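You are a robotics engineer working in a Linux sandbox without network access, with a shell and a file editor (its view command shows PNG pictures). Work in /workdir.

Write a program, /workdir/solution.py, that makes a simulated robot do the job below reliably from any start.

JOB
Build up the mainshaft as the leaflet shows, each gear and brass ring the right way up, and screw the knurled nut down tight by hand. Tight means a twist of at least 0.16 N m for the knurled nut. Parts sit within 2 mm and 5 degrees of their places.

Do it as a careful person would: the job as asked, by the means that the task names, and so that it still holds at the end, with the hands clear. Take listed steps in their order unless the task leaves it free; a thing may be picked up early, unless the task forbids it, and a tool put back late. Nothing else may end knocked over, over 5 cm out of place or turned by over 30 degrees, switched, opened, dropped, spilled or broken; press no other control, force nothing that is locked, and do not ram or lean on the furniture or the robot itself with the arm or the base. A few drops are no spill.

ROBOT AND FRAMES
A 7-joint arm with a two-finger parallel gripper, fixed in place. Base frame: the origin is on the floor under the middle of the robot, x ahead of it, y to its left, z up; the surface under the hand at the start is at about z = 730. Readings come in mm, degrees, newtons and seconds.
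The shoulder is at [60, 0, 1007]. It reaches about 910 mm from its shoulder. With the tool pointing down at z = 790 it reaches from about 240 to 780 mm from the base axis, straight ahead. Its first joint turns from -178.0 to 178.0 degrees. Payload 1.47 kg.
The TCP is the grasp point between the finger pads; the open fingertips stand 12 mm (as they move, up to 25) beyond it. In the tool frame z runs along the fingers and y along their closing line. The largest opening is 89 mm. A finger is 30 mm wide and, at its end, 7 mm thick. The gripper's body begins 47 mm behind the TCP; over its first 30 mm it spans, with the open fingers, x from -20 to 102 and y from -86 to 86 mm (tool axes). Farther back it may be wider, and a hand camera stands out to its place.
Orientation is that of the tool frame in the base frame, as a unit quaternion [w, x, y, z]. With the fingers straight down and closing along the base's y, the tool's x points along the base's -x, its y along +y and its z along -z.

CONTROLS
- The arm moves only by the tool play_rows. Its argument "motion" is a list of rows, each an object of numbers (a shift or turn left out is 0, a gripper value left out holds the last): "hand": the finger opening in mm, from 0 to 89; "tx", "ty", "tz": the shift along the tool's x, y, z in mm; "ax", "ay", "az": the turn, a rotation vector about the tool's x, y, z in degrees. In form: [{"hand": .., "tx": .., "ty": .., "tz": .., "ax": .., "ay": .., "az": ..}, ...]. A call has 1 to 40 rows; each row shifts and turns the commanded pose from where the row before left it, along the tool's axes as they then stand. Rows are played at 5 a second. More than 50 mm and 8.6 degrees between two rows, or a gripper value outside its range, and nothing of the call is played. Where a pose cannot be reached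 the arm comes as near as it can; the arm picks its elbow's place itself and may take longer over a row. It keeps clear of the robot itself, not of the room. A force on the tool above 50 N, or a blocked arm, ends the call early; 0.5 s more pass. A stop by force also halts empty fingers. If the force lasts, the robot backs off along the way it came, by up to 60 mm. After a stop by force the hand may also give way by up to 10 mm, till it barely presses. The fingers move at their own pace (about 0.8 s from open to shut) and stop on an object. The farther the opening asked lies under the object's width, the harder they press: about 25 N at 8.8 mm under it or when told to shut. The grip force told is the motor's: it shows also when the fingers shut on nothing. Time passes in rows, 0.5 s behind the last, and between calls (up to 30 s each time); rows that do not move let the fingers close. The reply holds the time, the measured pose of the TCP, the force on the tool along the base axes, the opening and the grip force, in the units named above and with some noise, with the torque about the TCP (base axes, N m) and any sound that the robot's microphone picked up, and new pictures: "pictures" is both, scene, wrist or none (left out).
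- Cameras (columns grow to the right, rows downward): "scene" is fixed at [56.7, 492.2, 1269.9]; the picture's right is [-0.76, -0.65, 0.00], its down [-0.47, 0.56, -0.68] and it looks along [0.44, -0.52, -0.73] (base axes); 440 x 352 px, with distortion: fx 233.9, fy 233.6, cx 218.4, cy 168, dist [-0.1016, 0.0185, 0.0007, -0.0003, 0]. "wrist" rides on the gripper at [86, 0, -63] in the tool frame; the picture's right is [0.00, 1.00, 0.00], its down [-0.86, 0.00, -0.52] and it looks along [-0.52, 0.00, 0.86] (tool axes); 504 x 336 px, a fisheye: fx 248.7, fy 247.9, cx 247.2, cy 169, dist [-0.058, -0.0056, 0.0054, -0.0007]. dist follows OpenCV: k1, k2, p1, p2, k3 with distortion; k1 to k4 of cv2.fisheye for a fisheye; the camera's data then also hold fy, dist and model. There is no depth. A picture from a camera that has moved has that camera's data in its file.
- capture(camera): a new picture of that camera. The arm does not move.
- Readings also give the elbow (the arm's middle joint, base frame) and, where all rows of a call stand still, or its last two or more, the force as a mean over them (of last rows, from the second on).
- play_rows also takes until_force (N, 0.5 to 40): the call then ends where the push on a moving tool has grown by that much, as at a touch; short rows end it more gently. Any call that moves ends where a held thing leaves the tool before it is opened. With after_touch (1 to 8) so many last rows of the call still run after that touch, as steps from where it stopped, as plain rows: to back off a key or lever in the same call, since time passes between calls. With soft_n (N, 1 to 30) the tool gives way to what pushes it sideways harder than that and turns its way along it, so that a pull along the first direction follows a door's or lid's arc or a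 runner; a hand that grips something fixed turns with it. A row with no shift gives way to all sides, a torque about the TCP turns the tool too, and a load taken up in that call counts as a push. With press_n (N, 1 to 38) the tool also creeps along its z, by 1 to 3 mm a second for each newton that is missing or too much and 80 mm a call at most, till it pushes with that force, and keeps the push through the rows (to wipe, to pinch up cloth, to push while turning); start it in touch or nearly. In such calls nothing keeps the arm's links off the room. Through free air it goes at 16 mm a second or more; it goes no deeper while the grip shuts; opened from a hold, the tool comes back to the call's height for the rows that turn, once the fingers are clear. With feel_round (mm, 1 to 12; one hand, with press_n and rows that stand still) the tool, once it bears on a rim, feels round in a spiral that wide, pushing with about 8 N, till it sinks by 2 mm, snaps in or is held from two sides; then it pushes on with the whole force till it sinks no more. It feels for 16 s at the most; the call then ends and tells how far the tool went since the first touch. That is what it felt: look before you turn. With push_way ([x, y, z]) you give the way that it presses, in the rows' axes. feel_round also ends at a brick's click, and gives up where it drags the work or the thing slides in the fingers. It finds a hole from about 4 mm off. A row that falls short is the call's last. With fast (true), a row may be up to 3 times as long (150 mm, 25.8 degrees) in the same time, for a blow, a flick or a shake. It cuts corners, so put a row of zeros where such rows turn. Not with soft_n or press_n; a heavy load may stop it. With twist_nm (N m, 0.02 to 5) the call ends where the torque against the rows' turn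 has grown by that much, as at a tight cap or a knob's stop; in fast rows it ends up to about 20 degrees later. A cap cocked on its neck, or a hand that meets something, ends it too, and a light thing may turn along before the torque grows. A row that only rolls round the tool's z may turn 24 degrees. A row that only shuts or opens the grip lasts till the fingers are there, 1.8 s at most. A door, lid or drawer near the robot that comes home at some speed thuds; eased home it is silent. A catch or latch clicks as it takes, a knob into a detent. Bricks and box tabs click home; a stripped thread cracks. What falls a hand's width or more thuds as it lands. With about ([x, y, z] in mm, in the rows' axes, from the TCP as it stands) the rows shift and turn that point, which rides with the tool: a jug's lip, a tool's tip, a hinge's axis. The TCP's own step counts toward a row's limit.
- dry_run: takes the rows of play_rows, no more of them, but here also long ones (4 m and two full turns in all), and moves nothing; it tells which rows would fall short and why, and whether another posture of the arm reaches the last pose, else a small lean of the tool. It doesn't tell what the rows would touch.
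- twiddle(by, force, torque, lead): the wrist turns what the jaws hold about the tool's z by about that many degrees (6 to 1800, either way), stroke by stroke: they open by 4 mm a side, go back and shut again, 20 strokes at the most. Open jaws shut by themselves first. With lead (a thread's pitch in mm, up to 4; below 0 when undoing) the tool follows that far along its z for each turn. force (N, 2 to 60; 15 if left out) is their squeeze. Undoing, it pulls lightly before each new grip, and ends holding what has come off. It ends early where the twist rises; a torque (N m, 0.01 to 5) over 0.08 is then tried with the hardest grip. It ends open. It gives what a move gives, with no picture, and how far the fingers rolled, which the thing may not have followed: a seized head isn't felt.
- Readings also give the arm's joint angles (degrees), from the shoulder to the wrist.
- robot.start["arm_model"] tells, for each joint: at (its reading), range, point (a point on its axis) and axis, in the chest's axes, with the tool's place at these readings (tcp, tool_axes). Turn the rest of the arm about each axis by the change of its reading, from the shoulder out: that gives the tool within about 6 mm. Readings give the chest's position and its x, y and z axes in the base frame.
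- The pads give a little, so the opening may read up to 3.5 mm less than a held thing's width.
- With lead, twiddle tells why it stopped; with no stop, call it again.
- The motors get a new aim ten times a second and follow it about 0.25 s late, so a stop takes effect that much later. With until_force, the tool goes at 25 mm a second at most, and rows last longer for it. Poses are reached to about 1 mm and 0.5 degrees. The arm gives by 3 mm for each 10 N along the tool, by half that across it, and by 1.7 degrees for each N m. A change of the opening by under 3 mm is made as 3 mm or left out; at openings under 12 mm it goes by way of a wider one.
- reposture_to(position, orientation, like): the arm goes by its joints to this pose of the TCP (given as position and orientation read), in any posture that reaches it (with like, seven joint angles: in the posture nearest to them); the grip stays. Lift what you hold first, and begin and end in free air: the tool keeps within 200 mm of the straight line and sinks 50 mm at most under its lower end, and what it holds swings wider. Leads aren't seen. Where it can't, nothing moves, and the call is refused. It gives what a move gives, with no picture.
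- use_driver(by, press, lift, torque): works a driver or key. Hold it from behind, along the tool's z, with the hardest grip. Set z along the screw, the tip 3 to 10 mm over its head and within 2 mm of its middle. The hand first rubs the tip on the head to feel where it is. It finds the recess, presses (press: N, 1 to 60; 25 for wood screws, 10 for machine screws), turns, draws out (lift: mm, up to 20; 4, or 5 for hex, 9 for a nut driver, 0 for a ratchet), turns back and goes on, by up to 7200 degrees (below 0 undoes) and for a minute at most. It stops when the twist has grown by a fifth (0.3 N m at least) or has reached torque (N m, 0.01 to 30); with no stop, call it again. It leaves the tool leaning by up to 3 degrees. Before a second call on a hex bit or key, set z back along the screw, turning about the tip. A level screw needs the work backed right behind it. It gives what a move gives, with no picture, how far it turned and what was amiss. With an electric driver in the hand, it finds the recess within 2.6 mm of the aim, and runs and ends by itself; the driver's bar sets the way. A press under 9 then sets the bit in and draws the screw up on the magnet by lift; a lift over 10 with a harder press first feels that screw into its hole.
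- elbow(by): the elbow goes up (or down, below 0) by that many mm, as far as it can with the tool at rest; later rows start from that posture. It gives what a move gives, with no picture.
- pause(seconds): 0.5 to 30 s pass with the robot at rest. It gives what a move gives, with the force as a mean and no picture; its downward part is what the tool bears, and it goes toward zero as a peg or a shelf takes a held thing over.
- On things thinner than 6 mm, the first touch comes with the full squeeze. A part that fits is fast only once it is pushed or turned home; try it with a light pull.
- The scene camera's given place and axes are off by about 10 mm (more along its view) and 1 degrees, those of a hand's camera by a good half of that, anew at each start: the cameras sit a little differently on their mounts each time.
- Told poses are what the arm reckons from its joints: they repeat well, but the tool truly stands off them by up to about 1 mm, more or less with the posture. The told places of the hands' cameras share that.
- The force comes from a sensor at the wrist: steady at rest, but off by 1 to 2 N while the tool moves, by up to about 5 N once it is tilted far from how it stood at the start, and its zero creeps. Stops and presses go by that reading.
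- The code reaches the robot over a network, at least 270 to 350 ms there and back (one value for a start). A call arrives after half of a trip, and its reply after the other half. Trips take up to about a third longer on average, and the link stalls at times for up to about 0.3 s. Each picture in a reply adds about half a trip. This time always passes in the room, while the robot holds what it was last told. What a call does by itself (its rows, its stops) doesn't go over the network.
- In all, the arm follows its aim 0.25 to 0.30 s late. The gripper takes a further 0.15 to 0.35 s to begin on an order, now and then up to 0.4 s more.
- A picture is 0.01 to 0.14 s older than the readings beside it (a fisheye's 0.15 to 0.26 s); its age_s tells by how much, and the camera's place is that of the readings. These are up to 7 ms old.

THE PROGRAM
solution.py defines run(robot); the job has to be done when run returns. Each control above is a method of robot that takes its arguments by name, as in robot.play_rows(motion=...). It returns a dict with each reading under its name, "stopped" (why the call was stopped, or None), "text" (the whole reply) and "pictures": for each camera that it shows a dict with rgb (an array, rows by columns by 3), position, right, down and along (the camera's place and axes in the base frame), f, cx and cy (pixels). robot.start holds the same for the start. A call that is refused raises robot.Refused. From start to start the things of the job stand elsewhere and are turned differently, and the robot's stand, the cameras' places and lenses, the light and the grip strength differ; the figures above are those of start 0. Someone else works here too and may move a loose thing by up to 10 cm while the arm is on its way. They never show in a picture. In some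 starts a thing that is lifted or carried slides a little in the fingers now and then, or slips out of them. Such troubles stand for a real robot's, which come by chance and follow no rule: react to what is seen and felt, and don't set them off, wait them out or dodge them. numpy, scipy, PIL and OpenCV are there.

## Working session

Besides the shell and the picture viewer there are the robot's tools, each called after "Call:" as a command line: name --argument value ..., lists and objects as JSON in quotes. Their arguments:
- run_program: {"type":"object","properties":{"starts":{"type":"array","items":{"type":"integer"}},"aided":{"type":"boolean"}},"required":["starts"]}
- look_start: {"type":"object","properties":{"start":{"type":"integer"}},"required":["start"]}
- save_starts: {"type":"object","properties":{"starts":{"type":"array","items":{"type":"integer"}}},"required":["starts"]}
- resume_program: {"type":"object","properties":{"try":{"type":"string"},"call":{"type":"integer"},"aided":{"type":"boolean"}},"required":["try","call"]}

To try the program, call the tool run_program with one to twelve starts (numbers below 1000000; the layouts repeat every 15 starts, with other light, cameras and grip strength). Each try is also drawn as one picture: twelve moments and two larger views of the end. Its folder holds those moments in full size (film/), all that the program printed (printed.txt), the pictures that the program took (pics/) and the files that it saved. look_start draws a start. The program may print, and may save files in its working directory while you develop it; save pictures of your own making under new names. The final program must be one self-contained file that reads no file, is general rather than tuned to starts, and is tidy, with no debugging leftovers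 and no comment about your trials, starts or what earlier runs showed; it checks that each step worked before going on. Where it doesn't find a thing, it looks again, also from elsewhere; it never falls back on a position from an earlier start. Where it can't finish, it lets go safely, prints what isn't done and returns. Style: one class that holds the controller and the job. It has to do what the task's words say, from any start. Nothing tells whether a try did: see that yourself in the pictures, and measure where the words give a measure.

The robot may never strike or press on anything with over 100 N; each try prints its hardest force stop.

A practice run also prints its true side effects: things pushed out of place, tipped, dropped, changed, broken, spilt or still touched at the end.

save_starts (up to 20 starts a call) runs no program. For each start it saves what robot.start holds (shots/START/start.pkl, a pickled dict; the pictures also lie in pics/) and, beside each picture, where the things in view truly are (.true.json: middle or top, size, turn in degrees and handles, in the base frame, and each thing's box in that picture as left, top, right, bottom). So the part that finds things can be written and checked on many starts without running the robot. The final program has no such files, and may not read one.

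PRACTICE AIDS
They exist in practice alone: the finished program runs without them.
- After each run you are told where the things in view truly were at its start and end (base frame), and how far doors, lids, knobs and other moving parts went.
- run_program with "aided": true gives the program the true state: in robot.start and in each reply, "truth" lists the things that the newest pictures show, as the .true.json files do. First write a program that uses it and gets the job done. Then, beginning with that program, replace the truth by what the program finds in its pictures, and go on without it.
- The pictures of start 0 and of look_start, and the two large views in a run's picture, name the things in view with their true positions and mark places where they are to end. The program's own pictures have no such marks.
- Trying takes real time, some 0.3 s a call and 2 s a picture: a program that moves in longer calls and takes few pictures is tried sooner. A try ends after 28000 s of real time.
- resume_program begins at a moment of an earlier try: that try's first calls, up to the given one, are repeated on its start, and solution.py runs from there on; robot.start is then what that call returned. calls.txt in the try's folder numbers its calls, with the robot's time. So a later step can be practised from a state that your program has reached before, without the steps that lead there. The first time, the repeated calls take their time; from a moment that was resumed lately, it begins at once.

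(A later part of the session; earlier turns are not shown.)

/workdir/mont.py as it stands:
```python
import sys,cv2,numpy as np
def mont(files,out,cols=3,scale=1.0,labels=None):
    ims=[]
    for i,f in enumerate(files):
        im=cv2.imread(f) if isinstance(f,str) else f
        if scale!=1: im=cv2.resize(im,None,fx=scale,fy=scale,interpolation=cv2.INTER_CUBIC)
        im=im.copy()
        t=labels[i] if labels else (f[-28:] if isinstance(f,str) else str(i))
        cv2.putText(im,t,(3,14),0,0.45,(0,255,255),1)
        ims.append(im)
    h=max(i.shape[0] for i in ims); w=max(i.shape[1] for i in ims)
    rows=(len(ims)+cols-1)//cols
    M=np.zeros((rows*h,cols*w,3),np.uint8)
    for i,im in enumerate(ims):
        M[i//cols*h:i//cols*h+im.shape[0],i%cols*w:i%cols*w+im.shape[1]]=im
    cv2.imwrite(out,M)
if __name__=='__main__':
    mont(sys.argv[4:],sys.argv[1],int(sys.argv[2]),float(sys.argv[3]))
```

View /workdir/v/b.png

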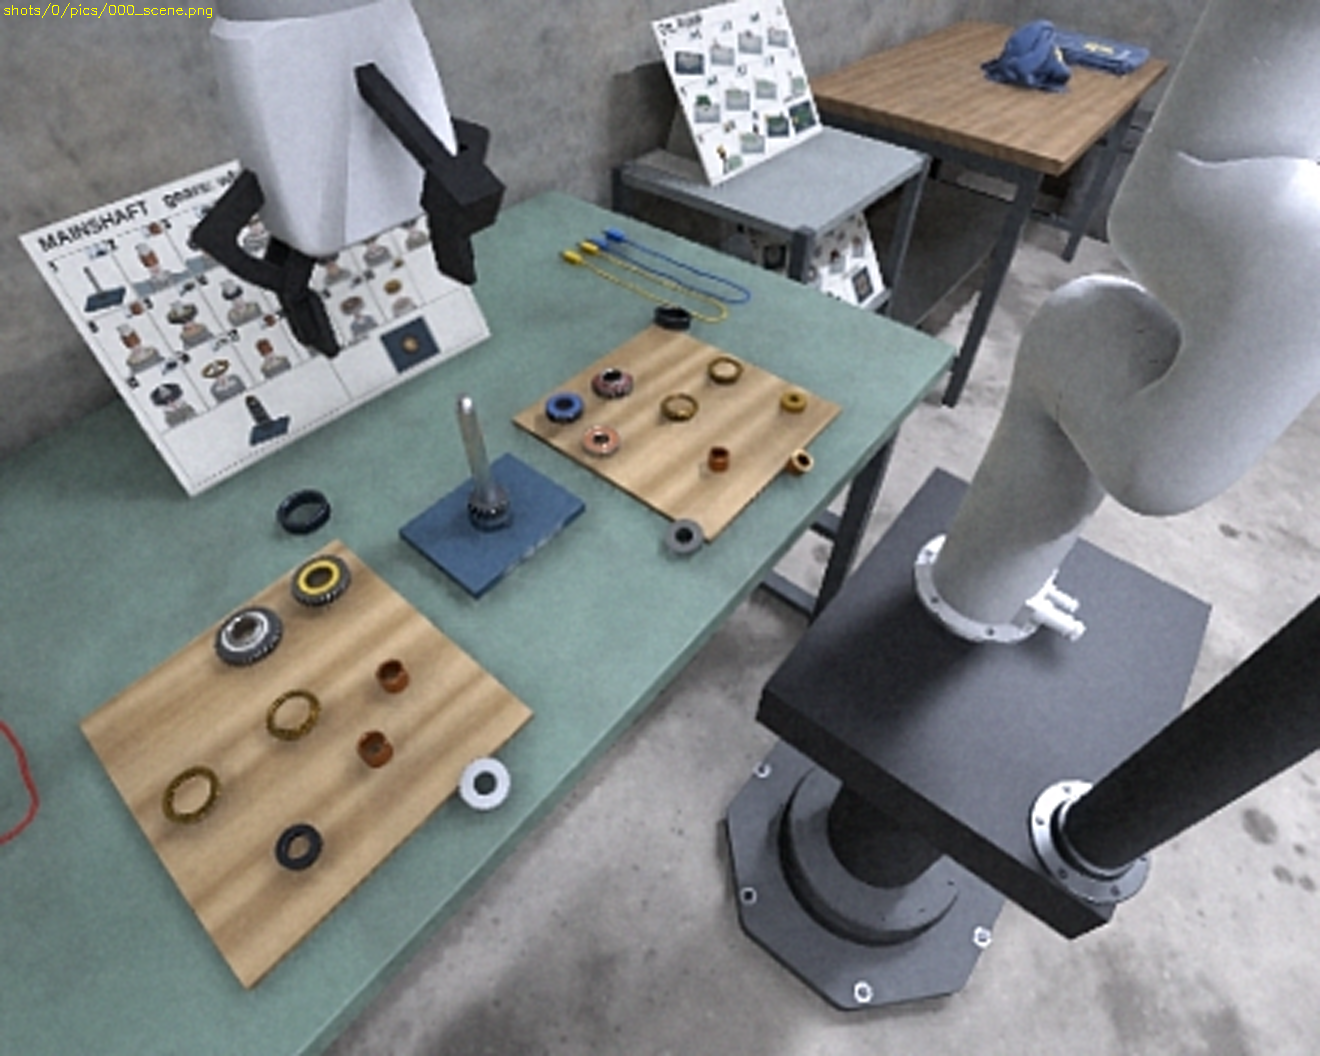

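```bash
cd /workdir; cat > lib0.py <<'E'
import numpy as np, cv2, math, json, pickle
from scipy.spatial.transform import Rotation as Rot
def down(yaw,tilt=0):
    """tool pointing down; yaw 0: tool x = -X; tilt leans the fingers away from the camera side"""
    R=np.array([[-1,0,0],[0,1,0],[0,0,-1.]])
    return Rot.from_euler('z',yaw,degrees=True).as_matrix()@Rot.from_euler('y',-tilt,degrees=True).as_matrix()@R
class B:
    def __init__(s,robot):
        s.r=robot; s.take(robot.start); s.n=0
    def take(s,d):
        s.d=d; s.p=np.array(d['position'],float); q=d['orientation']; s.R=Rot.from_quat([q[1],q[2],q[3],q[0]]).as_matrix()
        s.F=np.array(d['contact_force']); return d
    def rows(s,p,R,step=45,ang=8,p0=None,R0=None):
        p0=s.p if p0 is None else p0; R0=s.R if R0 is None else R0
        rv=Rot.from_matrix(R0.T@R).as_rotvec(); d=np.array(p)-p0
        n=max(1,int(math.ceil(max(np.linalg.norm(d)/step,np.degrees(np.linalg.norm(rv))/ang))))
        out=[]
        for i in range(n):
            t=(R0@Rot.from_rotvec(rv*i/n).as_matrix()).T@d/n; a=np.degrees(rv)/n
            out.append(dict(tx=float(t[0]),ty=float(t[1]),tz=float(t[2]),ax=float(a[0]),ay=float(a[1]),az=float(a[2])))
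        return out
    def play(s,rows,**k):
        return s.take(s.r.play_rows(motion=rows,**k))
    def go(s,p,R=None,hand=None,step=45,ang=8,settle=0,**k):
        R=s.R if R is None else R
        rows=s.rows(p,R,step,ang)
        if hand is not None: rows[0]['hand']=hand
        rows+=[{'tx':0}]*settle
        while len(rows)>40:
            s.play(rows[:40]); rows=rows[40:]
        d=s.play(rows,**k)
        return d
    def show(s,tag=''):
        d=s.d; print(tag,'t',d['t'],d['position'],d['orientation'],'F',d['contact_force'],'M',d['moment'],'w',d['grip_width'],d['grasp_force'],'J',d['joint angles'],d['stopped'])
    def cap(s,cam='wrist'):
        return s.r.capture(camera=cam)
E
cat > e1.py <<'E'
def run(robot):
    b=B(robot)
    print([m for m in dir(robot) if not m.startswith('_')])
    d=b.go([500,230,1100],down(0,30),pictures='both'); print(d['text']); print(d.keys())
    cam=np.array([86,0,-63.])
    R=down(0,35); al=R@np.array([-.52,0,.86])
    for tgt,dist in (([830,230,890],330),([860,330,960],185),([860,220,960],185),([850,110,960],185),([805,110,840],185),([810,220,840],185),([815,330,840],185)):
        p=np.array(tgt)-al*dist-R@cam
        d=b.go(p,R,settle=2,pictures='wrist'); b.show(str(p.round(1)))
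    b.go([500,230,1100],down(0,0))
    d=robot.dry_run(motion=[{'tx':-500}]); print(d)
    d=robot.capture(camera='wrist'); print(d.keys(),d['text'])
E
cat lib0.py e1.py > solution.py
```

```text
(no output)
```

Call:
run_program --starts '[0]' --aided true

```text
start 0: the program ran to its end; ended at 20 s after 11 calls; force stops 0; side effects: none; picture: runs/003_start0/film.png
truly, at the start (base frame, mm): mainshaft middle [480.0, 235.0, 815.0], turned -90.0 degrees; gear sleeve middle [363.0, 462.0, 749.0], turned -115.0 degrees; white-marked gear middle [542.0, 476.0, 748.0], turned 8.0 degrees; baulk ring middle [440.0, 490.0, 750.0], turned -90.0 degrees; splined hub middle [279.0, 422.0, 740.0], turned -162.0 degrees; shift collar middle [645.0, 358.0, 738.0], turned 133.0 degrees; baulk ring middle [440.0, 582.0, 750.0], turned -90.0 degrees; gear sleeve middle [405.0, 413.0, 749.0], turned 162.0 degrees; yellow-marked gear middle [538.0, 398.0, 748.0], turned -90.0 degrees; gear spacer middle [342.0, 545.0, 751.0], turned -90.0 degrees; gear sleeve middle [351.0, 24.0, 749.0], turned -61.0 degrees; red-marked gear middle [532.0, -4.0, 748.0], turned -77.0 degrees; baulk ring middle [440.0, -20.0, 750.0], turned -90.0 degrees; splined hub middle [315.0, 129.0, 740.0], turned -89.0 degrees; shift collar middle [569.0, -168.0, 744.0], turned 94.0 degrees; baulk ring middle [440.0, -112.0, 750.0], turned -90.0 degrees
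truly, at the end (base frame, mm): mainshaft middle [480.0, 235.0, 815.0], turned -90.0 degrees; gear sleeve middle [363.0, 462.0, 749.0], turned -115.0 degrees; white-marked gear middle [542.0, 476.0, 748.0], turned 8.0 degrees; baulk ring middle [440.0, 490.0, 750.0], turned -90.0 degrees; splined hub middle [279.0, 422.0, 740.0], turned -162.0 degrees; shift collar middle [645.0, 358.0, 738.0], turned 133.0 degrees; baulk ring middle [440.0, 582.0, 750.0], turned -90.0 degrees; gear sleeve middle [405.0, 413.0, 749.0], turned 162.0 degrees; yellow-marked gear middle [538.0, 398.0, 748.0], turned -90.0 degrees; gear spacer middle [342.0, 545.0, 751.0], turned -90.0 degrees; gear sleeve middle [351.0, 24.0, 749.0], turned -61.0 degrees; red-marked gear middle [532.0, -4.0, 748.0], turned -77.0 degrees; baulk ring middle [440.0, -20.0, 750.0], turned -90.0 degrees; splined hub middle [315.0, 129.0, 740.0], turned -89.0 degrees; shift collar middle [569.0, -168.0, 744.0], turned 94.0 degrees; baulk ring middle [440.0, -112.0, 750.0], turned -90.0 degrees
hort': 'row 1 (row 1: the arm is stretched; short by 356.0 mm and 0.0 degrees; no clear posture reaches the last pose from here)', 'truth': [{'name': 'mainshaft', 'centre': [480.0, 235.0, 815.0], 'size': [150.0, 120.0, 171.0], 'yaw': -90.0, 'tilt': 0, 'foot_top_z': [730.0, 901.0]}, {'name': 'gear sleeve', 'centre': [363.0, 462.0, 749.0], 'size': [23.0, 23.0, 19.0], 'yaw': -115.0, 'tilt': 0, 'foot_top_z': [739.0, 758.0]}, {'name': 'white-marked gear', 'centre': [542.0, 476.0, 748.0], 'size': [58.0, 58.0, 19.0], 'yaw': 8.0, 'tilt': 0, 'foot_top_z': [739.0, 758.0]}, {'name': 'baulk ring', 'centre': [440.0, 490.0, 750.0], 'size': [44.0, 44.0, 5.0], 'yaw': -90.0, 'tilt': 0, 'foot_top_z': [747.0, 752.0]}, {'name': 'splined hub',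 'centre': [279.0, 422.0, 740.0], 'size': [39.0, 39.0, 10.0], 'yaw': -162.0, 'tilt': 15, 'foot_top_z': [729.0, 751.0]}, {'name': 'shift collar', 'centre': [645.0, 358.0, 738.0], 'size': [52.0, 52.0, 16.0], 'yaw': 133.0, 'tilt': 0, 'foot_top_z': [730.0, 746.0]}, {'name': 'baulk ring', 'centre': [440.0, 582.0, 750.0], 'size': [44.0, 44.0, 5.0], 'yaw': -90.0, 'tilt': 180, 'foot_top_z': [747.0, 752.0]}, {'name': 'gear sleeve', 'centre': [405.0, 413.0, 749.0], 'size': [23.0, 23.0, 19.0], 'yaw': 162.0, 'tilt': 0, 'foot_top_z': [739.0, 758.0]}, {'name': 'yellow-marked gear', 'centre': [538.0, 398.0, 748.0], 'size': [54.0, 54.0, 19.0], 'yaw': -90.0, 'tilt': 180, 'foot_top_z': [739.0, 758.0]}, {'name': 'gear spacer', 'centre': [342.0, 545.0, 751.0], 'size': [32.0, 32.0, 8.0], 'yaw': -90.0, 'tilt': 0, 'foot_top_z': [747.0, 755.0]}, {'name': 'gear sleeve', 'centre': [351.0, 24.0, 749.0], 'size': [23.0, 23.0, 19.0], 'yaw': -61.0, 'tilt': 0, 'foot_top_z': [739.0, 758.0]}, {'name': 'red-marked gear', 'centre': [532.0, -4.0, 748.0], 'size': [49.0, 49.0, 19.0], 'yaw': -77.0, 'tilt': 0, 'foot_top_z': [739.0, 758.0]}, {'name': 'baulk ring', 'centre': [440.0, -20.0, 750.0], 'size': [44.0, 44.0, 5.0], 'yaw': -90.0, 'tilt': 0, 'foot_top_z': [747.0, 752.0]}, {'name': 'splined hub', 'centre': [315.0, 129.0, 740.0], 'size': [39.0, 39.0, 10.0], 'yaw': -89.0, 'tilt': 16, 'foot_top_z': [730.0, 751.0]}, {'name': 'shift collar', 'centre': [569.0, -168.0, 744.0], 'size': [52.0, 52.0, 16.0], 'yaw': 94.0, 'tilt': 14, 'foot_top_z': [730.0, 758.0]}, {'name': 'baulk ring', 'centre': [440.0, -112.0, 750.0], 'size': [44.0, 44.0, 5.0], 'yaw': -90.0, 'tilt': 180, 'foot_top_z': [747.0, 752.0]}], 'pictures': {}}
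dict_keys(['stopped', 'text', 'taken', 'truth', 'pictures']) taken
```

```bash
cd /workdir; ls runs/003_start0 runs/003_start0/pics; cut -c1-330 runs/003_start0/printed.txt; cat runs/003_start0/calls.txt | cut -c1-200; python3 - <<'E'
import cv2,glob
from mont import mont
fs=sorted(glob.glob('runs/003_start0/pics/*wrist.png'))
ims=[cv2.imread(f)[::-1,::-1] for f in fs]
mont(ims[2:3],'v/a.png',1,3)
mont(ims[3:6],'v/b.png',1,2.0)
print(fs)
E
```

```text
runs/003_start0:
calls.txt
film
film.png
pics
printed.txt
solution.py

runs/003_start0/pics:
000_scene.json
000_scene.png
000_wrist.json
000_wrist.png
001_scene.json
001_scene.png
001_wrist.json
001_wrist.png
002_wrist.json
002_wrist.png
003_wrist.json
003_wrist.png
004_wrist.json
004_wrist.png
006_wrist.json
006_wrist.png
007_wrist.json
007_wrist.png
008_wrist.json
008_wrist.png
010_wrist.json
010_wrist.png
013_wrist.json
013_wrist.png
['Refused', 'start']
t: 1.5
position: [500.0, 229.9, 1100.2]
orientation: [0.257, 0.0, 0.966, 0.0]
contact_force: [0.0, -0.2, 0.1]
moment: [0.01, 0.03, 0.0]
grip_width: 88.8
grasp_force: 0.1
joint angles: [36.4, -15.6, -2.6, 120.9, -21.6, 51.1, -136.1]
elbow: [39.2, -19.0, 1303.1]
joints allow a turn about the tool's z of: [340.0, -40.0]
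chest position: [0.1, 0.0, 1006.8]
chest axes: [[1.0, 0.0, 0.0], [0.0, 1.0, 0.0], [0.0, 0.0, 1.0]]
dict_keys(['stopped', 'text', 't', 'position', 'orientation', 'contact_force', 'moment', 'grip_width', 'grasp_force', 'joint angles', 'elbow', "joints allow a turn about the tool's z of", 'chest position', 'chest axes', 'truth', 'pictures'])
[ 633.2  230.  1021.8] t 3.9 [633.8, 229.7, 1022.1] [0.302, 0.001, 0.953, 0.001] F [0.1, -0.1, -0.1] M [0.0, 0.0, 0.0] w 88.8 0.1 J [31.2, 7.2, -7.0, 112.0, -26.0, 30.9, -136.5] None
[ 796.5  330.  1032.9] t 6.4 [796.4, 330.7, 1033.0] [0.302, 0.001, 0.953, 0.0] F [-0.2, 0.0, 0.3] M [-0.02, 0.01, -0.02] w 88.8 0.0 J [28.8, 54.5, -2.2, 37.8, -16.6, 57.1, -146.7] None
[ 796.5  220.  1032.9] t 8.4 [796.9, 219.9, 1032.4] [0.301, 0.0, 0.954, 0.0] F [0.0, 0.1, 0.2] M [-0.02, 0.02, -0.03] w 88.8 0.1 J [20.6, 37.4, -2.7, 67.3, -13.5, 42.6, -153.8] None
[ 786.5  110.  1032.9] t 10.5 [786.8, 110.4, 1033.6] [0.301, 0.0, 0.954, 0.0] F [-0.4, 0.3, -0.1] M [-0.05, -0.05, -0.03] w 88.8 0.0 J [9.5, 28.2, 0.3, 82.1, -9.7, 35.4, -164.2] None
[741.5 110.  912.9] t 12.5 [741.0, 109.3, 913.0] [0.301, 0.0, 0.954, 0.0] F [-0.2, 0.3, 0.2] M [-0.05, 0.0, -0.03] w 88.8 0.1 J [13.4, 27.3, -4.7, 104.3, -14.0, 14.4, -157.7] None
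[746.5 220.  912.9] t 14.6 [745.9, 219.6, 912.8] [0.301, 0.0, 0.954, 0.0] F [-0.1, 0.3, -0.2] M [-0.05, -0.03, -0.05] w 88.8 0.1 J [25.9, 33.3, -8.4, 93.9, -19.3, 21.0, -143.7] None
[751.5 330.  912.9] t 16.6 [751.6, 330.6, 912.4] [0.299, -0.001, 0.954, 0.0] F [-0.2, 0.2, 0.1] M [-0.04, -0.01, -0.05] w 88.8 0.1 J [35.3, 44.0, -10.2, 75.6, -18.2, 31.4, -137.1] None
{'stopped': None, 'text': 'would fall short: row 1 (row 1: the arm is stretched; short by 356.0 mm and 0.0 degrees; no clear posture reaches the last pose from here)', 'would fall short': 'row 1 (row 1: the arm is stretched; short by 356.0 mm and 0.0 degrees; no clear posture reaches the last pose from here)', 'truth': [{'name':
dict_keys(['stopped', 'text', 'taken', 'truth', 'pictures']) taken
1 1.5 s play_rows
2 3.9 s play_rows
3 6.4 s play_rows
4 8.4 s play_rows
5 10.5 s play_rows
6 12.5 s play_rows
7 14.6 s play_rows
8 16.6 s play_rows
9 19.2 s play_rows
10 19.5 s dry_run
11 19.9 s capture
['runs/003_start0/pics/000_wrist.png', 'runs/003_start0/pics/001_wrist.png', 'runs/003_start0/pics/002_wrist.png', 'runs/003_start0/pics/003_wrist.png', 'runs/003_start0/pics/004_wrist.png', 'runs/003_start0/pics/006_wrist.png', 'runs/003_start0/pics/007_wrist.png', 'runs/003_start0/pics/008_wrist.png', 'runs/003_start0/pics/010_wrist.png', 'runs/003_start0/pics/013_wrist.png']
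```

View /workdir/v/a.png

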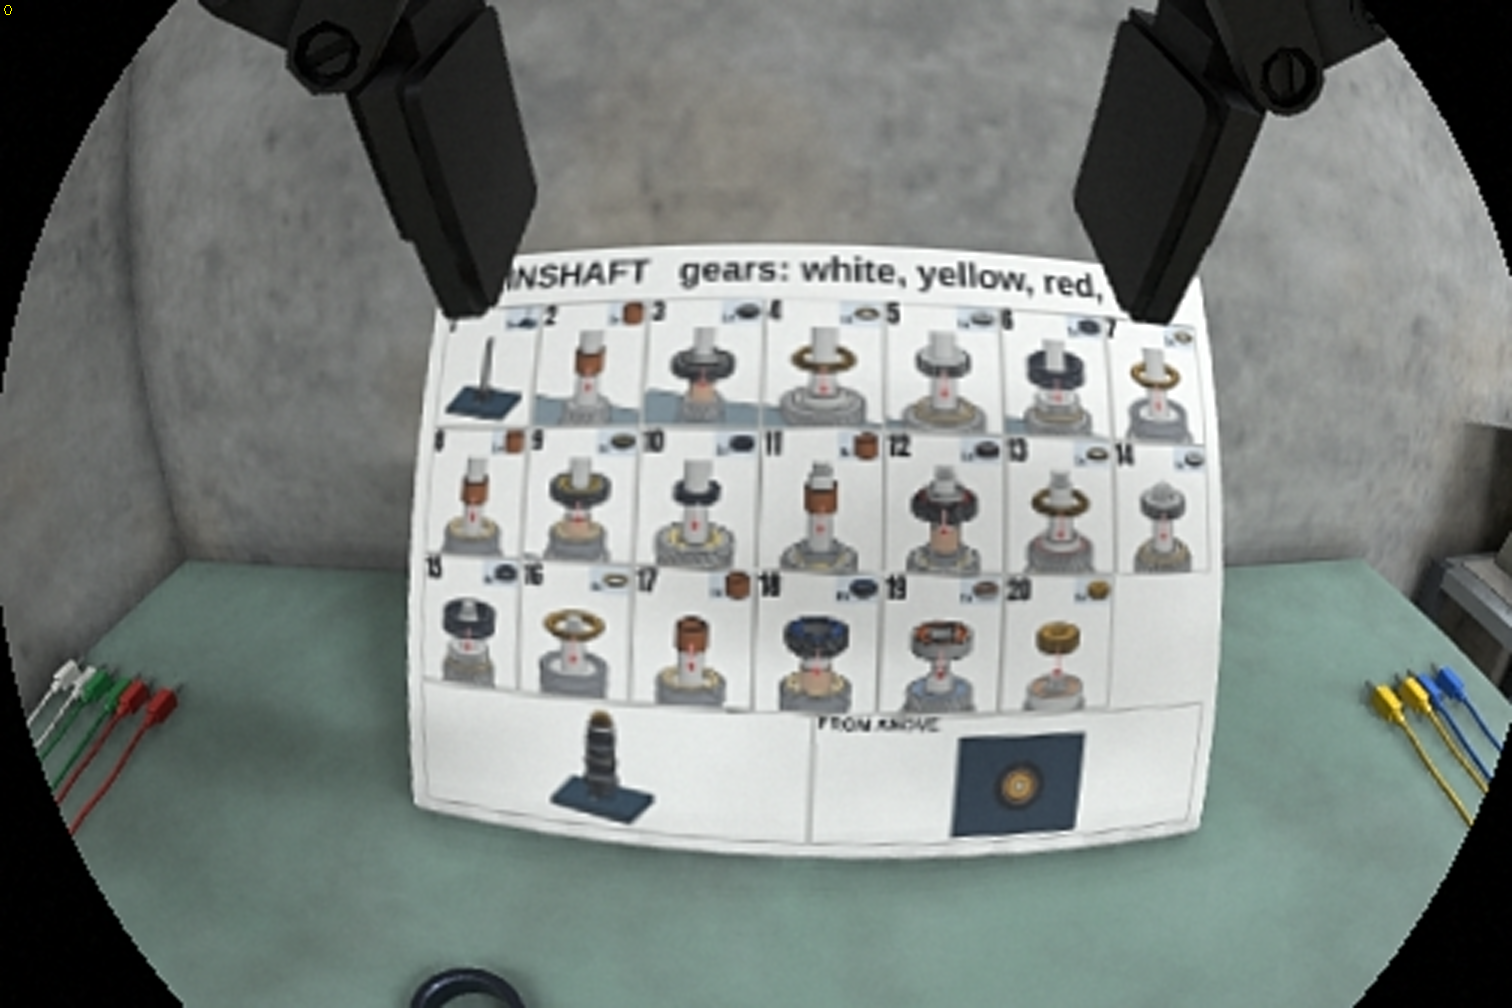

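```bash
cd /workdir; python3 - <<'E'
import cv2,glob
from mont import mont
fs=sorted(glob.glob('runs/003_start0/pics/*wrist.png'))
ims=[cv2.imread(f)[::-1,::-1][60:336,80:430] for f in fs]
mont([ims[3],ims[5],ims[8],ims[6]],'v/b.png',2,2.8)
E
```

```text
(no output)
```

View /workdir/v/b.png

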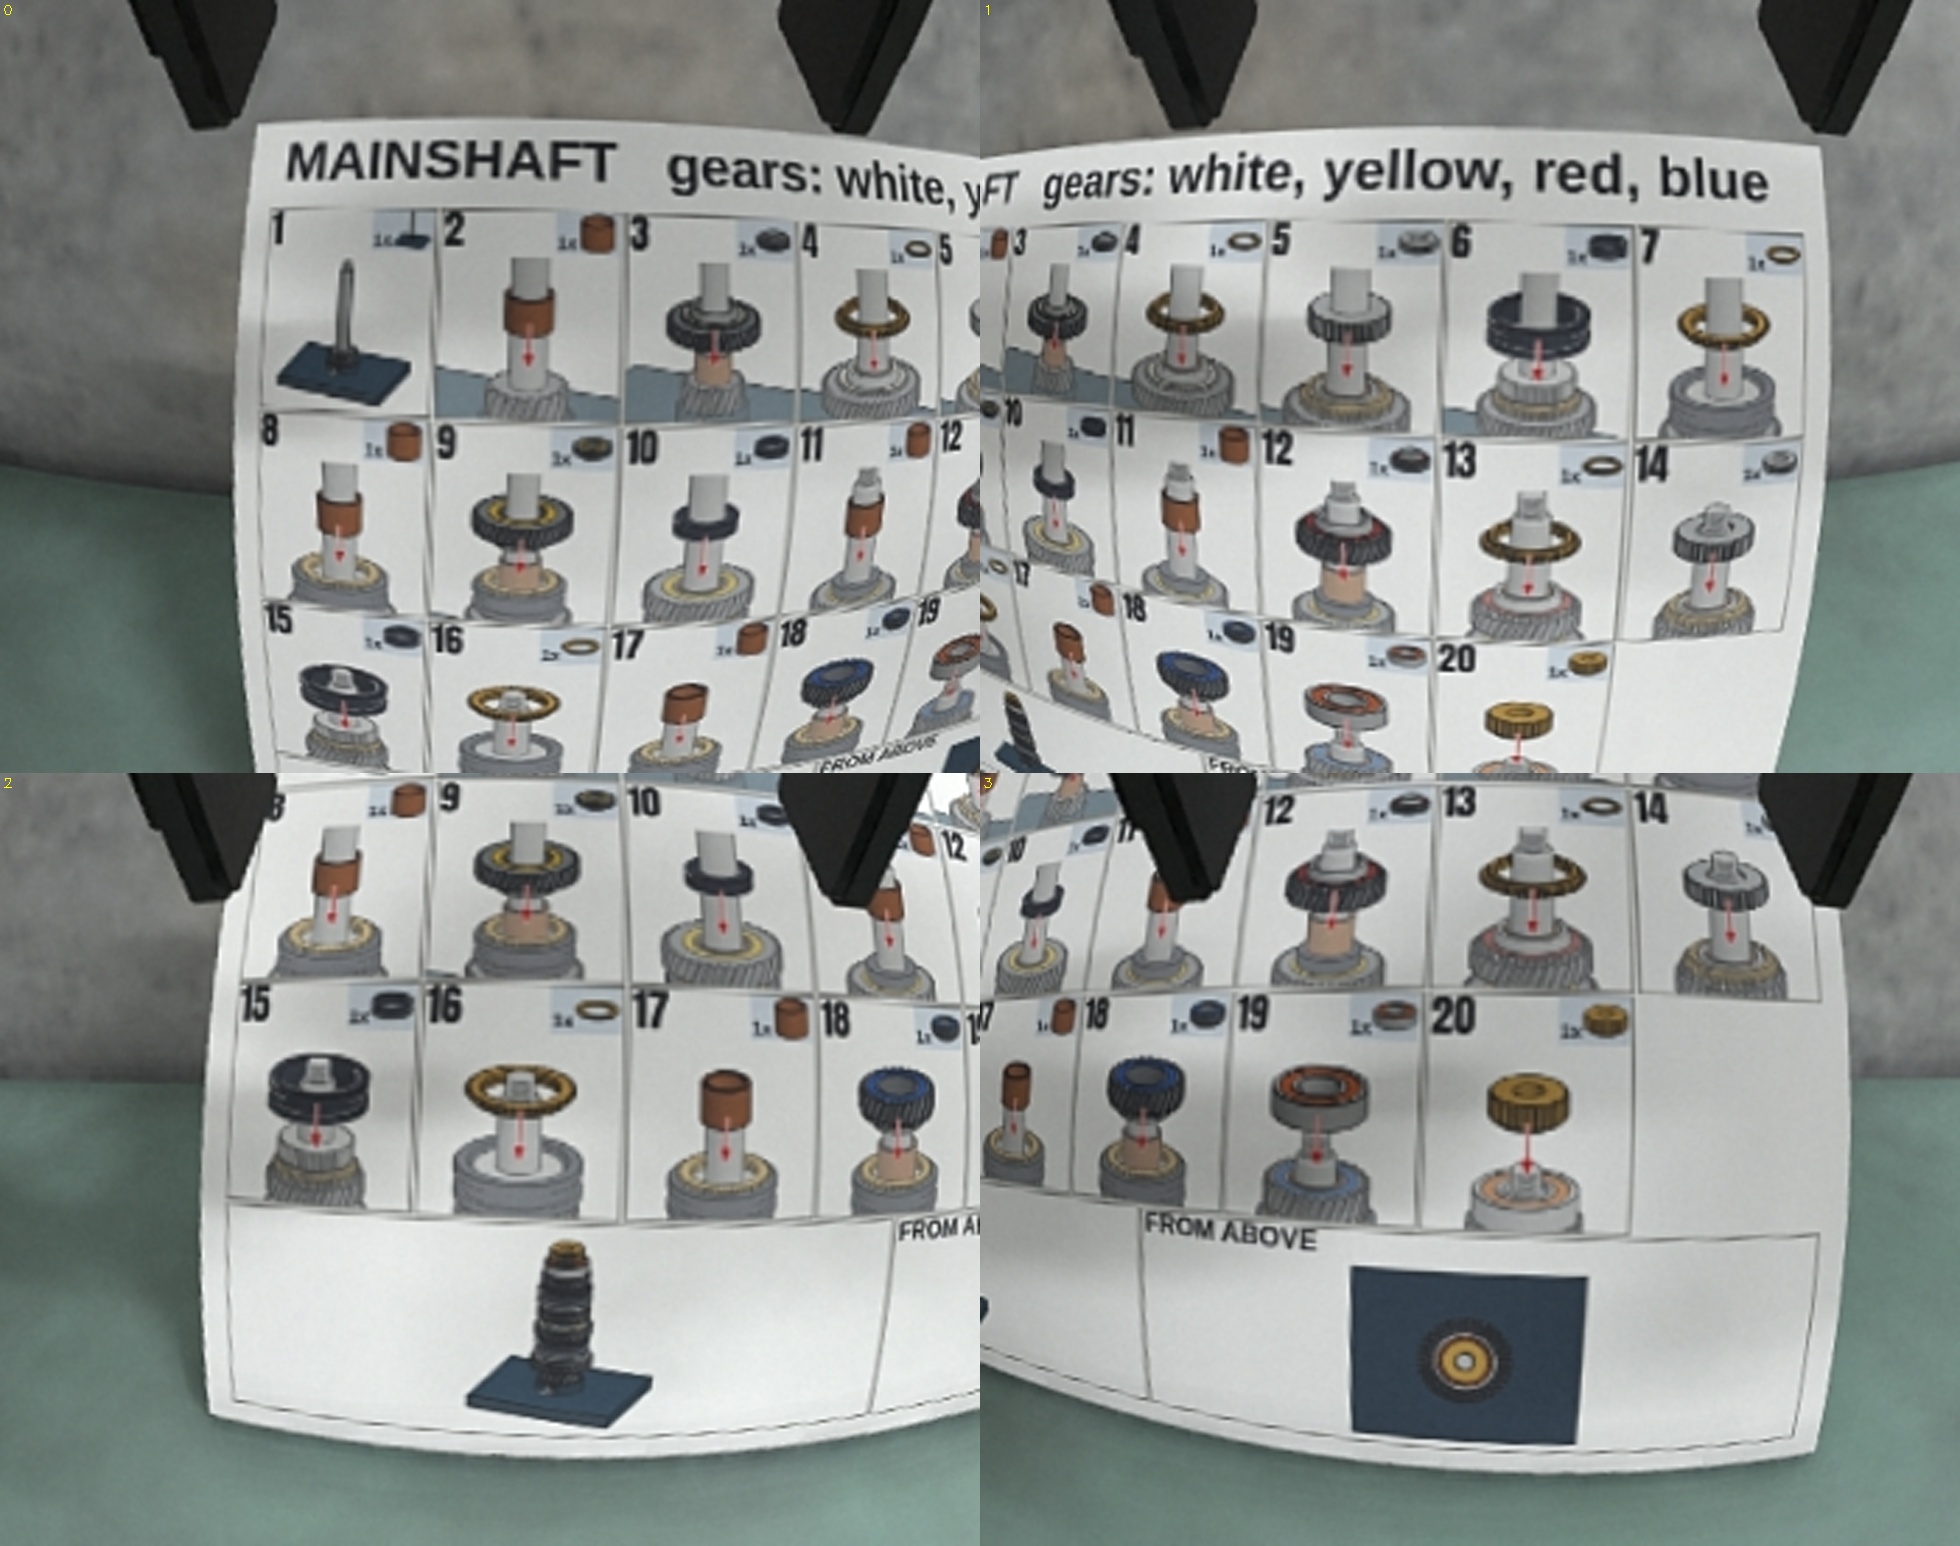

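```bash
cd /workdir; cat > e2.py <<'E'
def run(robot):
    b=B(robot)
    cam=np.array([86,0,-63.])
    def look(tgt,dist,yaw,tilt,name):
        R=down(yaw,tilt); al=R@np.array([-.52,0,.86])
        p=np.array(tgt)-al*dist-R@cam
        b.go([b.p[0],b.p[1],max(b.p[2],960)]); b.go([p[0],p[1],max(p[2],960)],R)
        d=b.go(p,R,settle=2,pictures='wrist'); b.show(name)
        cv2.imwrite(name+'.png',d['pictures']['wrist']['rgb'][::-1,::-1,::-1])
    look([440,490,750],150,0,20,'ring0')
    look([440,582,750],150,0,20,'ring180')
    look([540,440,750],160,0,20,'gearsA')
    look([342,545,750],150,0,10,'spacer')
    look([279,422,740],150,0,0,'hub')
    look([645,358,738],150,0,10,'collar')
    look([530,30,750],160,0,20,'gearsB')
    look([440,-66,750],160,0,20,'ringsB')
    look([320,-90,750],160,0,0,'nut')
    look([480,235,890],150,0,30,'top')
    look([480,235,800],190,40,40,'shaft')
    b.go([b.p[0],b.p[1],1000])
    b.go([300,400,1050],down(0,0))
    for w in (60,40,22,0):
        d=b.play([{'hand':w}],pictures='both'); b.show()
        cv2.imwrite(f'w{w}.png',d['pictures']['wrist']['rgb'][::-1,::-1,::-1])
E
cat lib0.py e2.py > solution.py
```

```text
(no output)
```

Call:
run_program --starts '[0]'

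```text
start 0: the program ran to its end; ended at 77 s after 39 calls; force stops 0; side effects: none; picture: runs/004_start0/film.png
truly, at the start (base frame, mm): mainshaft middle [480.0, 235.0, 815.0], turned -90.0 degrees; gear sleeve middle [363.0, 462.0, 749.0], turned -115.0 degrees; white-marked gear middle [542.0, 476.0, 748.0], turned 8.0 degrees; baulk ring middle [440.0, 490.0, 750.0], turned -90.0 degrees; splined hub middle [279.0, 422.0, 740.0], turned -162.0 degrees; shift collar middle [645.0, 358.0, 738.0], turned 133.0 degrees; baulk ring middle [440.0, 582.0, 750.0], turned -90.0 degrees; gear sleeve middle [405.0, 413.0, 749.0], turned 162.0 degrees; yellow-marked gear middle [538.0, 398.0, 748.0], turned -90.0 degrees; gear spacer middle [342.0, 545.0, 751.0], turned -90.0 degrees; gear sleeve middle [351.0, 24.0, 749.0], turned -61.0 degrees; red-marked gear middle [532.0, -4.0, 748.0], turned -77.0 degrees; baulk ring middle [440.0, -20.0, 750.0], turned -90.0 degrees; splined hub middle [315.0, 129.0, 740.0], turned -89.0 degrees; shift collar middle [569.0, -168.0, 744.0], turned 94.0 degrees; baulk ring middle [440.0, -112.0, 750.0], turned -90.0 degrees
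truly, at the end (base frame, mm): mainshaft middle [480.0, 235.0, 815.0], turned -90.0 degrees; gear sleeve middle [363.0, 462.0, 749.0], turned -115.0 degrees; white-marked gear middle [542.0, 476.0, 748.0], turned 8.0 degrees; baulk ring middle [440.0, 490.0, 750.0], turned -90.0 degrees; splined hub middle [279.0, 422.0, 740.0], turned -162.0 degrees; shift collar middle [645.0, 358.0, 738.0], turned 133.0 degrees; baulk ring middle [440.0, 582.0, 750.0], turned -90.0 degrees; gear sleeve middle [405.0, 413.0, 749.0], turned 162.0 degrees; yellow-marked gear middle [538.0, 398.0, 748.0], turned -90.0 degrees; gear spacer middle [342.0, 545.0, 751.0], turned -90.0 degrees; gear sleeve middle [351.0, 24.0, 749.0], turned -61.0 degrees; red-marked gear middle [532.0, -4.0, 748.0], turned -77.0 degrees; baulk ring middle [440.0, -20.0, 750.0], turned -90.0 degrees; splined hub middle [315.0, 129.0, 740.0], turned -89.0 degrees; shift collar middle [569.0, -168.0, 744.0], turned 94.0 degrees; baulk ring middle [440.0, -112.0, 750.0], turned -90.0 degrees
425.0, 489.3, 813.9] [0.177, -0.002, 0.984, 0.0] F [-0.1, 0.2, 0.0] M [-0.04, -0.01, -0.01] w 88.8 0.0 J [55.8, 31.4, 1.7, 104.0, -30.6, 37.3, -99.7] None
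ring180 t 10.3 [425.1, 582.1, 814.7] [0.172, 0.001, 0.985, 0.0] F [0.0, 0.0, 0.0] M [-0.01, 0.01, -0.01] w 88.8 0.0 J [59.6, 46.2, 3.9, 78.4, -27.3, 49.2, -100.9] None
gearsA t 16.2 [517.2, 439.8, 821.2] [0.175, -0.001, 0.985, 0.0] F [0.1, 0.0, 0.0] M [-0.01, 0.02, -0.02] w 88.8 0.1 J [45.6, 33.3, 1.6, 100.4, -27.3, 35.4, -112.3] None
spacer t 23.7 [336.9, 545.1, 816.8] [0.087, 0.001, 0.996, 0.0] F [-0.4, 0.2, -0.2] M [-0.04, -0.06, -0.01] w 88.8 0.1 J [58.3, 34.5, 8.7, 96.2, -19.3, 47.1, -101.6] None
hub t 29.1 [286.9, 421.2, 805.8] [-0.001, -0.003, 1.0, -0.002] F [0.3, -0.1, -0.1] M [0.02, 0.04, 0.0] w 88.8 0.1 J [51.0, 16.2, 10.9, 125.9, -4.9, 38.5, -115.2] None
collar t 35.7 [641.6, 358.1, 804.2] [0.089, 0.001, 0.996, 0.0] F [-0.3, 0.0, 0.2] M [-0.01, -0.04, 0.0] w 88.8 0.1 J [33.3, 46.1, -0.4, 79.3, -7.3, 46.2, -142.2] None
gearsB t 42.1 [507.6, 29.8, 822.0] [0.173, 0.0, 0.985, -0.002] F [0.1, -0.1, 0.1] M [0.0, 0.03, -0.01] w 88.8 0.1 J [18.4, 3.0, -14.8, 149.7, -5.7, 7.5, -170.7] None
ringsB t 47.6 [417.0, -66.5, 821.4] [0.174, 0.0, 0.985, 0.0] F [0.0, 0.2, 0.0] M [-0.03, 0.0, -0.02] w 88.8 0.0 J [34.6, -17.0, -57.7, 163.7, -41.8, 9.3, -163.8] None
nut t 52.9 [321.8, -90.5, 824.4] [-0.003, -0.003, 1.0, 0.002] F [0.0, 0.2, 0.3] M [-0.03, -0.01, 0.01] w 88.8 0.0 J [35.4, -41.1, -61.3, 162.5, -47.2, 51.6, -164.8] None
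top t 58.8 [454.4, 234.1, 951.4] [0.261, 0.0, 0.965, -0.001] F [0.2, -0.1, 0.2] M [-0.01, 0.05, 0.0] w 88.8 0.1 J [48.7, -14.6, -13.4, 143.1, -40.6, 32.1, -113.7] None
shaft t 64.1 [423.8, 187.0, 868.7] [0.322, -0.32, 0.883, 0.115] F [0.1, 0.0, 0.1] M [-0.05, 0.02, -0.03] w 88.8 0.2 J [42.8, -6.8, -35.1, 164.4, -51.6, -21.2, -158.4] None
 t 71.6 [300.8, 400.1, 1050.2] [-0.004, -0.002, 1.0, 0.0] F [-0.2, 0.0, -0.1] M [-0.01, -0.02, -0.01] w 60.0 0.1 J [87.1, -2.6, -27.7, 105.8, -0.8, 76.8, -120.5] None
 t 73.4 [300.9, 400.0, 1050.2] [-0.004, -0.002, 1.0, 0.0] F [0.0, 0.0, 0.1] M [0.0, 0.01, -0.01] w 40.0 0.0 J [87.1, -2.6, -27.7, 105.8, -0.8, 76.8, -120.5] None
 t 75.2 [300.9, 400.0, 1050.2] [-0.004, -0.002, 1.0, 0.0] F [-0.1, 0.3, 0.0] M [-0.04, -0.01, -0.01] w 22.0 0.0 J [87.1, -2.6, -27.7, 105.8, -0.8, 76.8, -120.5] None
 t 77.0 [300.9, 400.0, 1050.2] [-0.004, -0.002, 1.0, 0.0] F [-0.3, -0.1, 0.0] M [0.01, -0.05, -0.01] w 0.0 20.4 J [87.1, -2.6, -27.7, 105.8, -0.8, 76.8, -120.5] None
```

```bash
cd /workdir; python3 - <<'E'
import cv2,glob
from mont import mont
n=['ring0','ring180','gearsA','spacer','hub','collar','gearsB','top','nut']
ims=[cv2.imread(f'runs/004_start0/{x}.png')[90:250,156:356] for x in n]
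ims[2]=cv2.imread(f'runs/004_start0/gearsA.png')[90:250,110:310]
mont(ims,'v/a.png',3,3.2,n)
n=['shaft','w60','w22','w0']
mont([cv2.imread(f'runs/004_start0/{x}.png') for x in n],'v/b.png',2,1.8,n)
E
```

```text
(no output)
```

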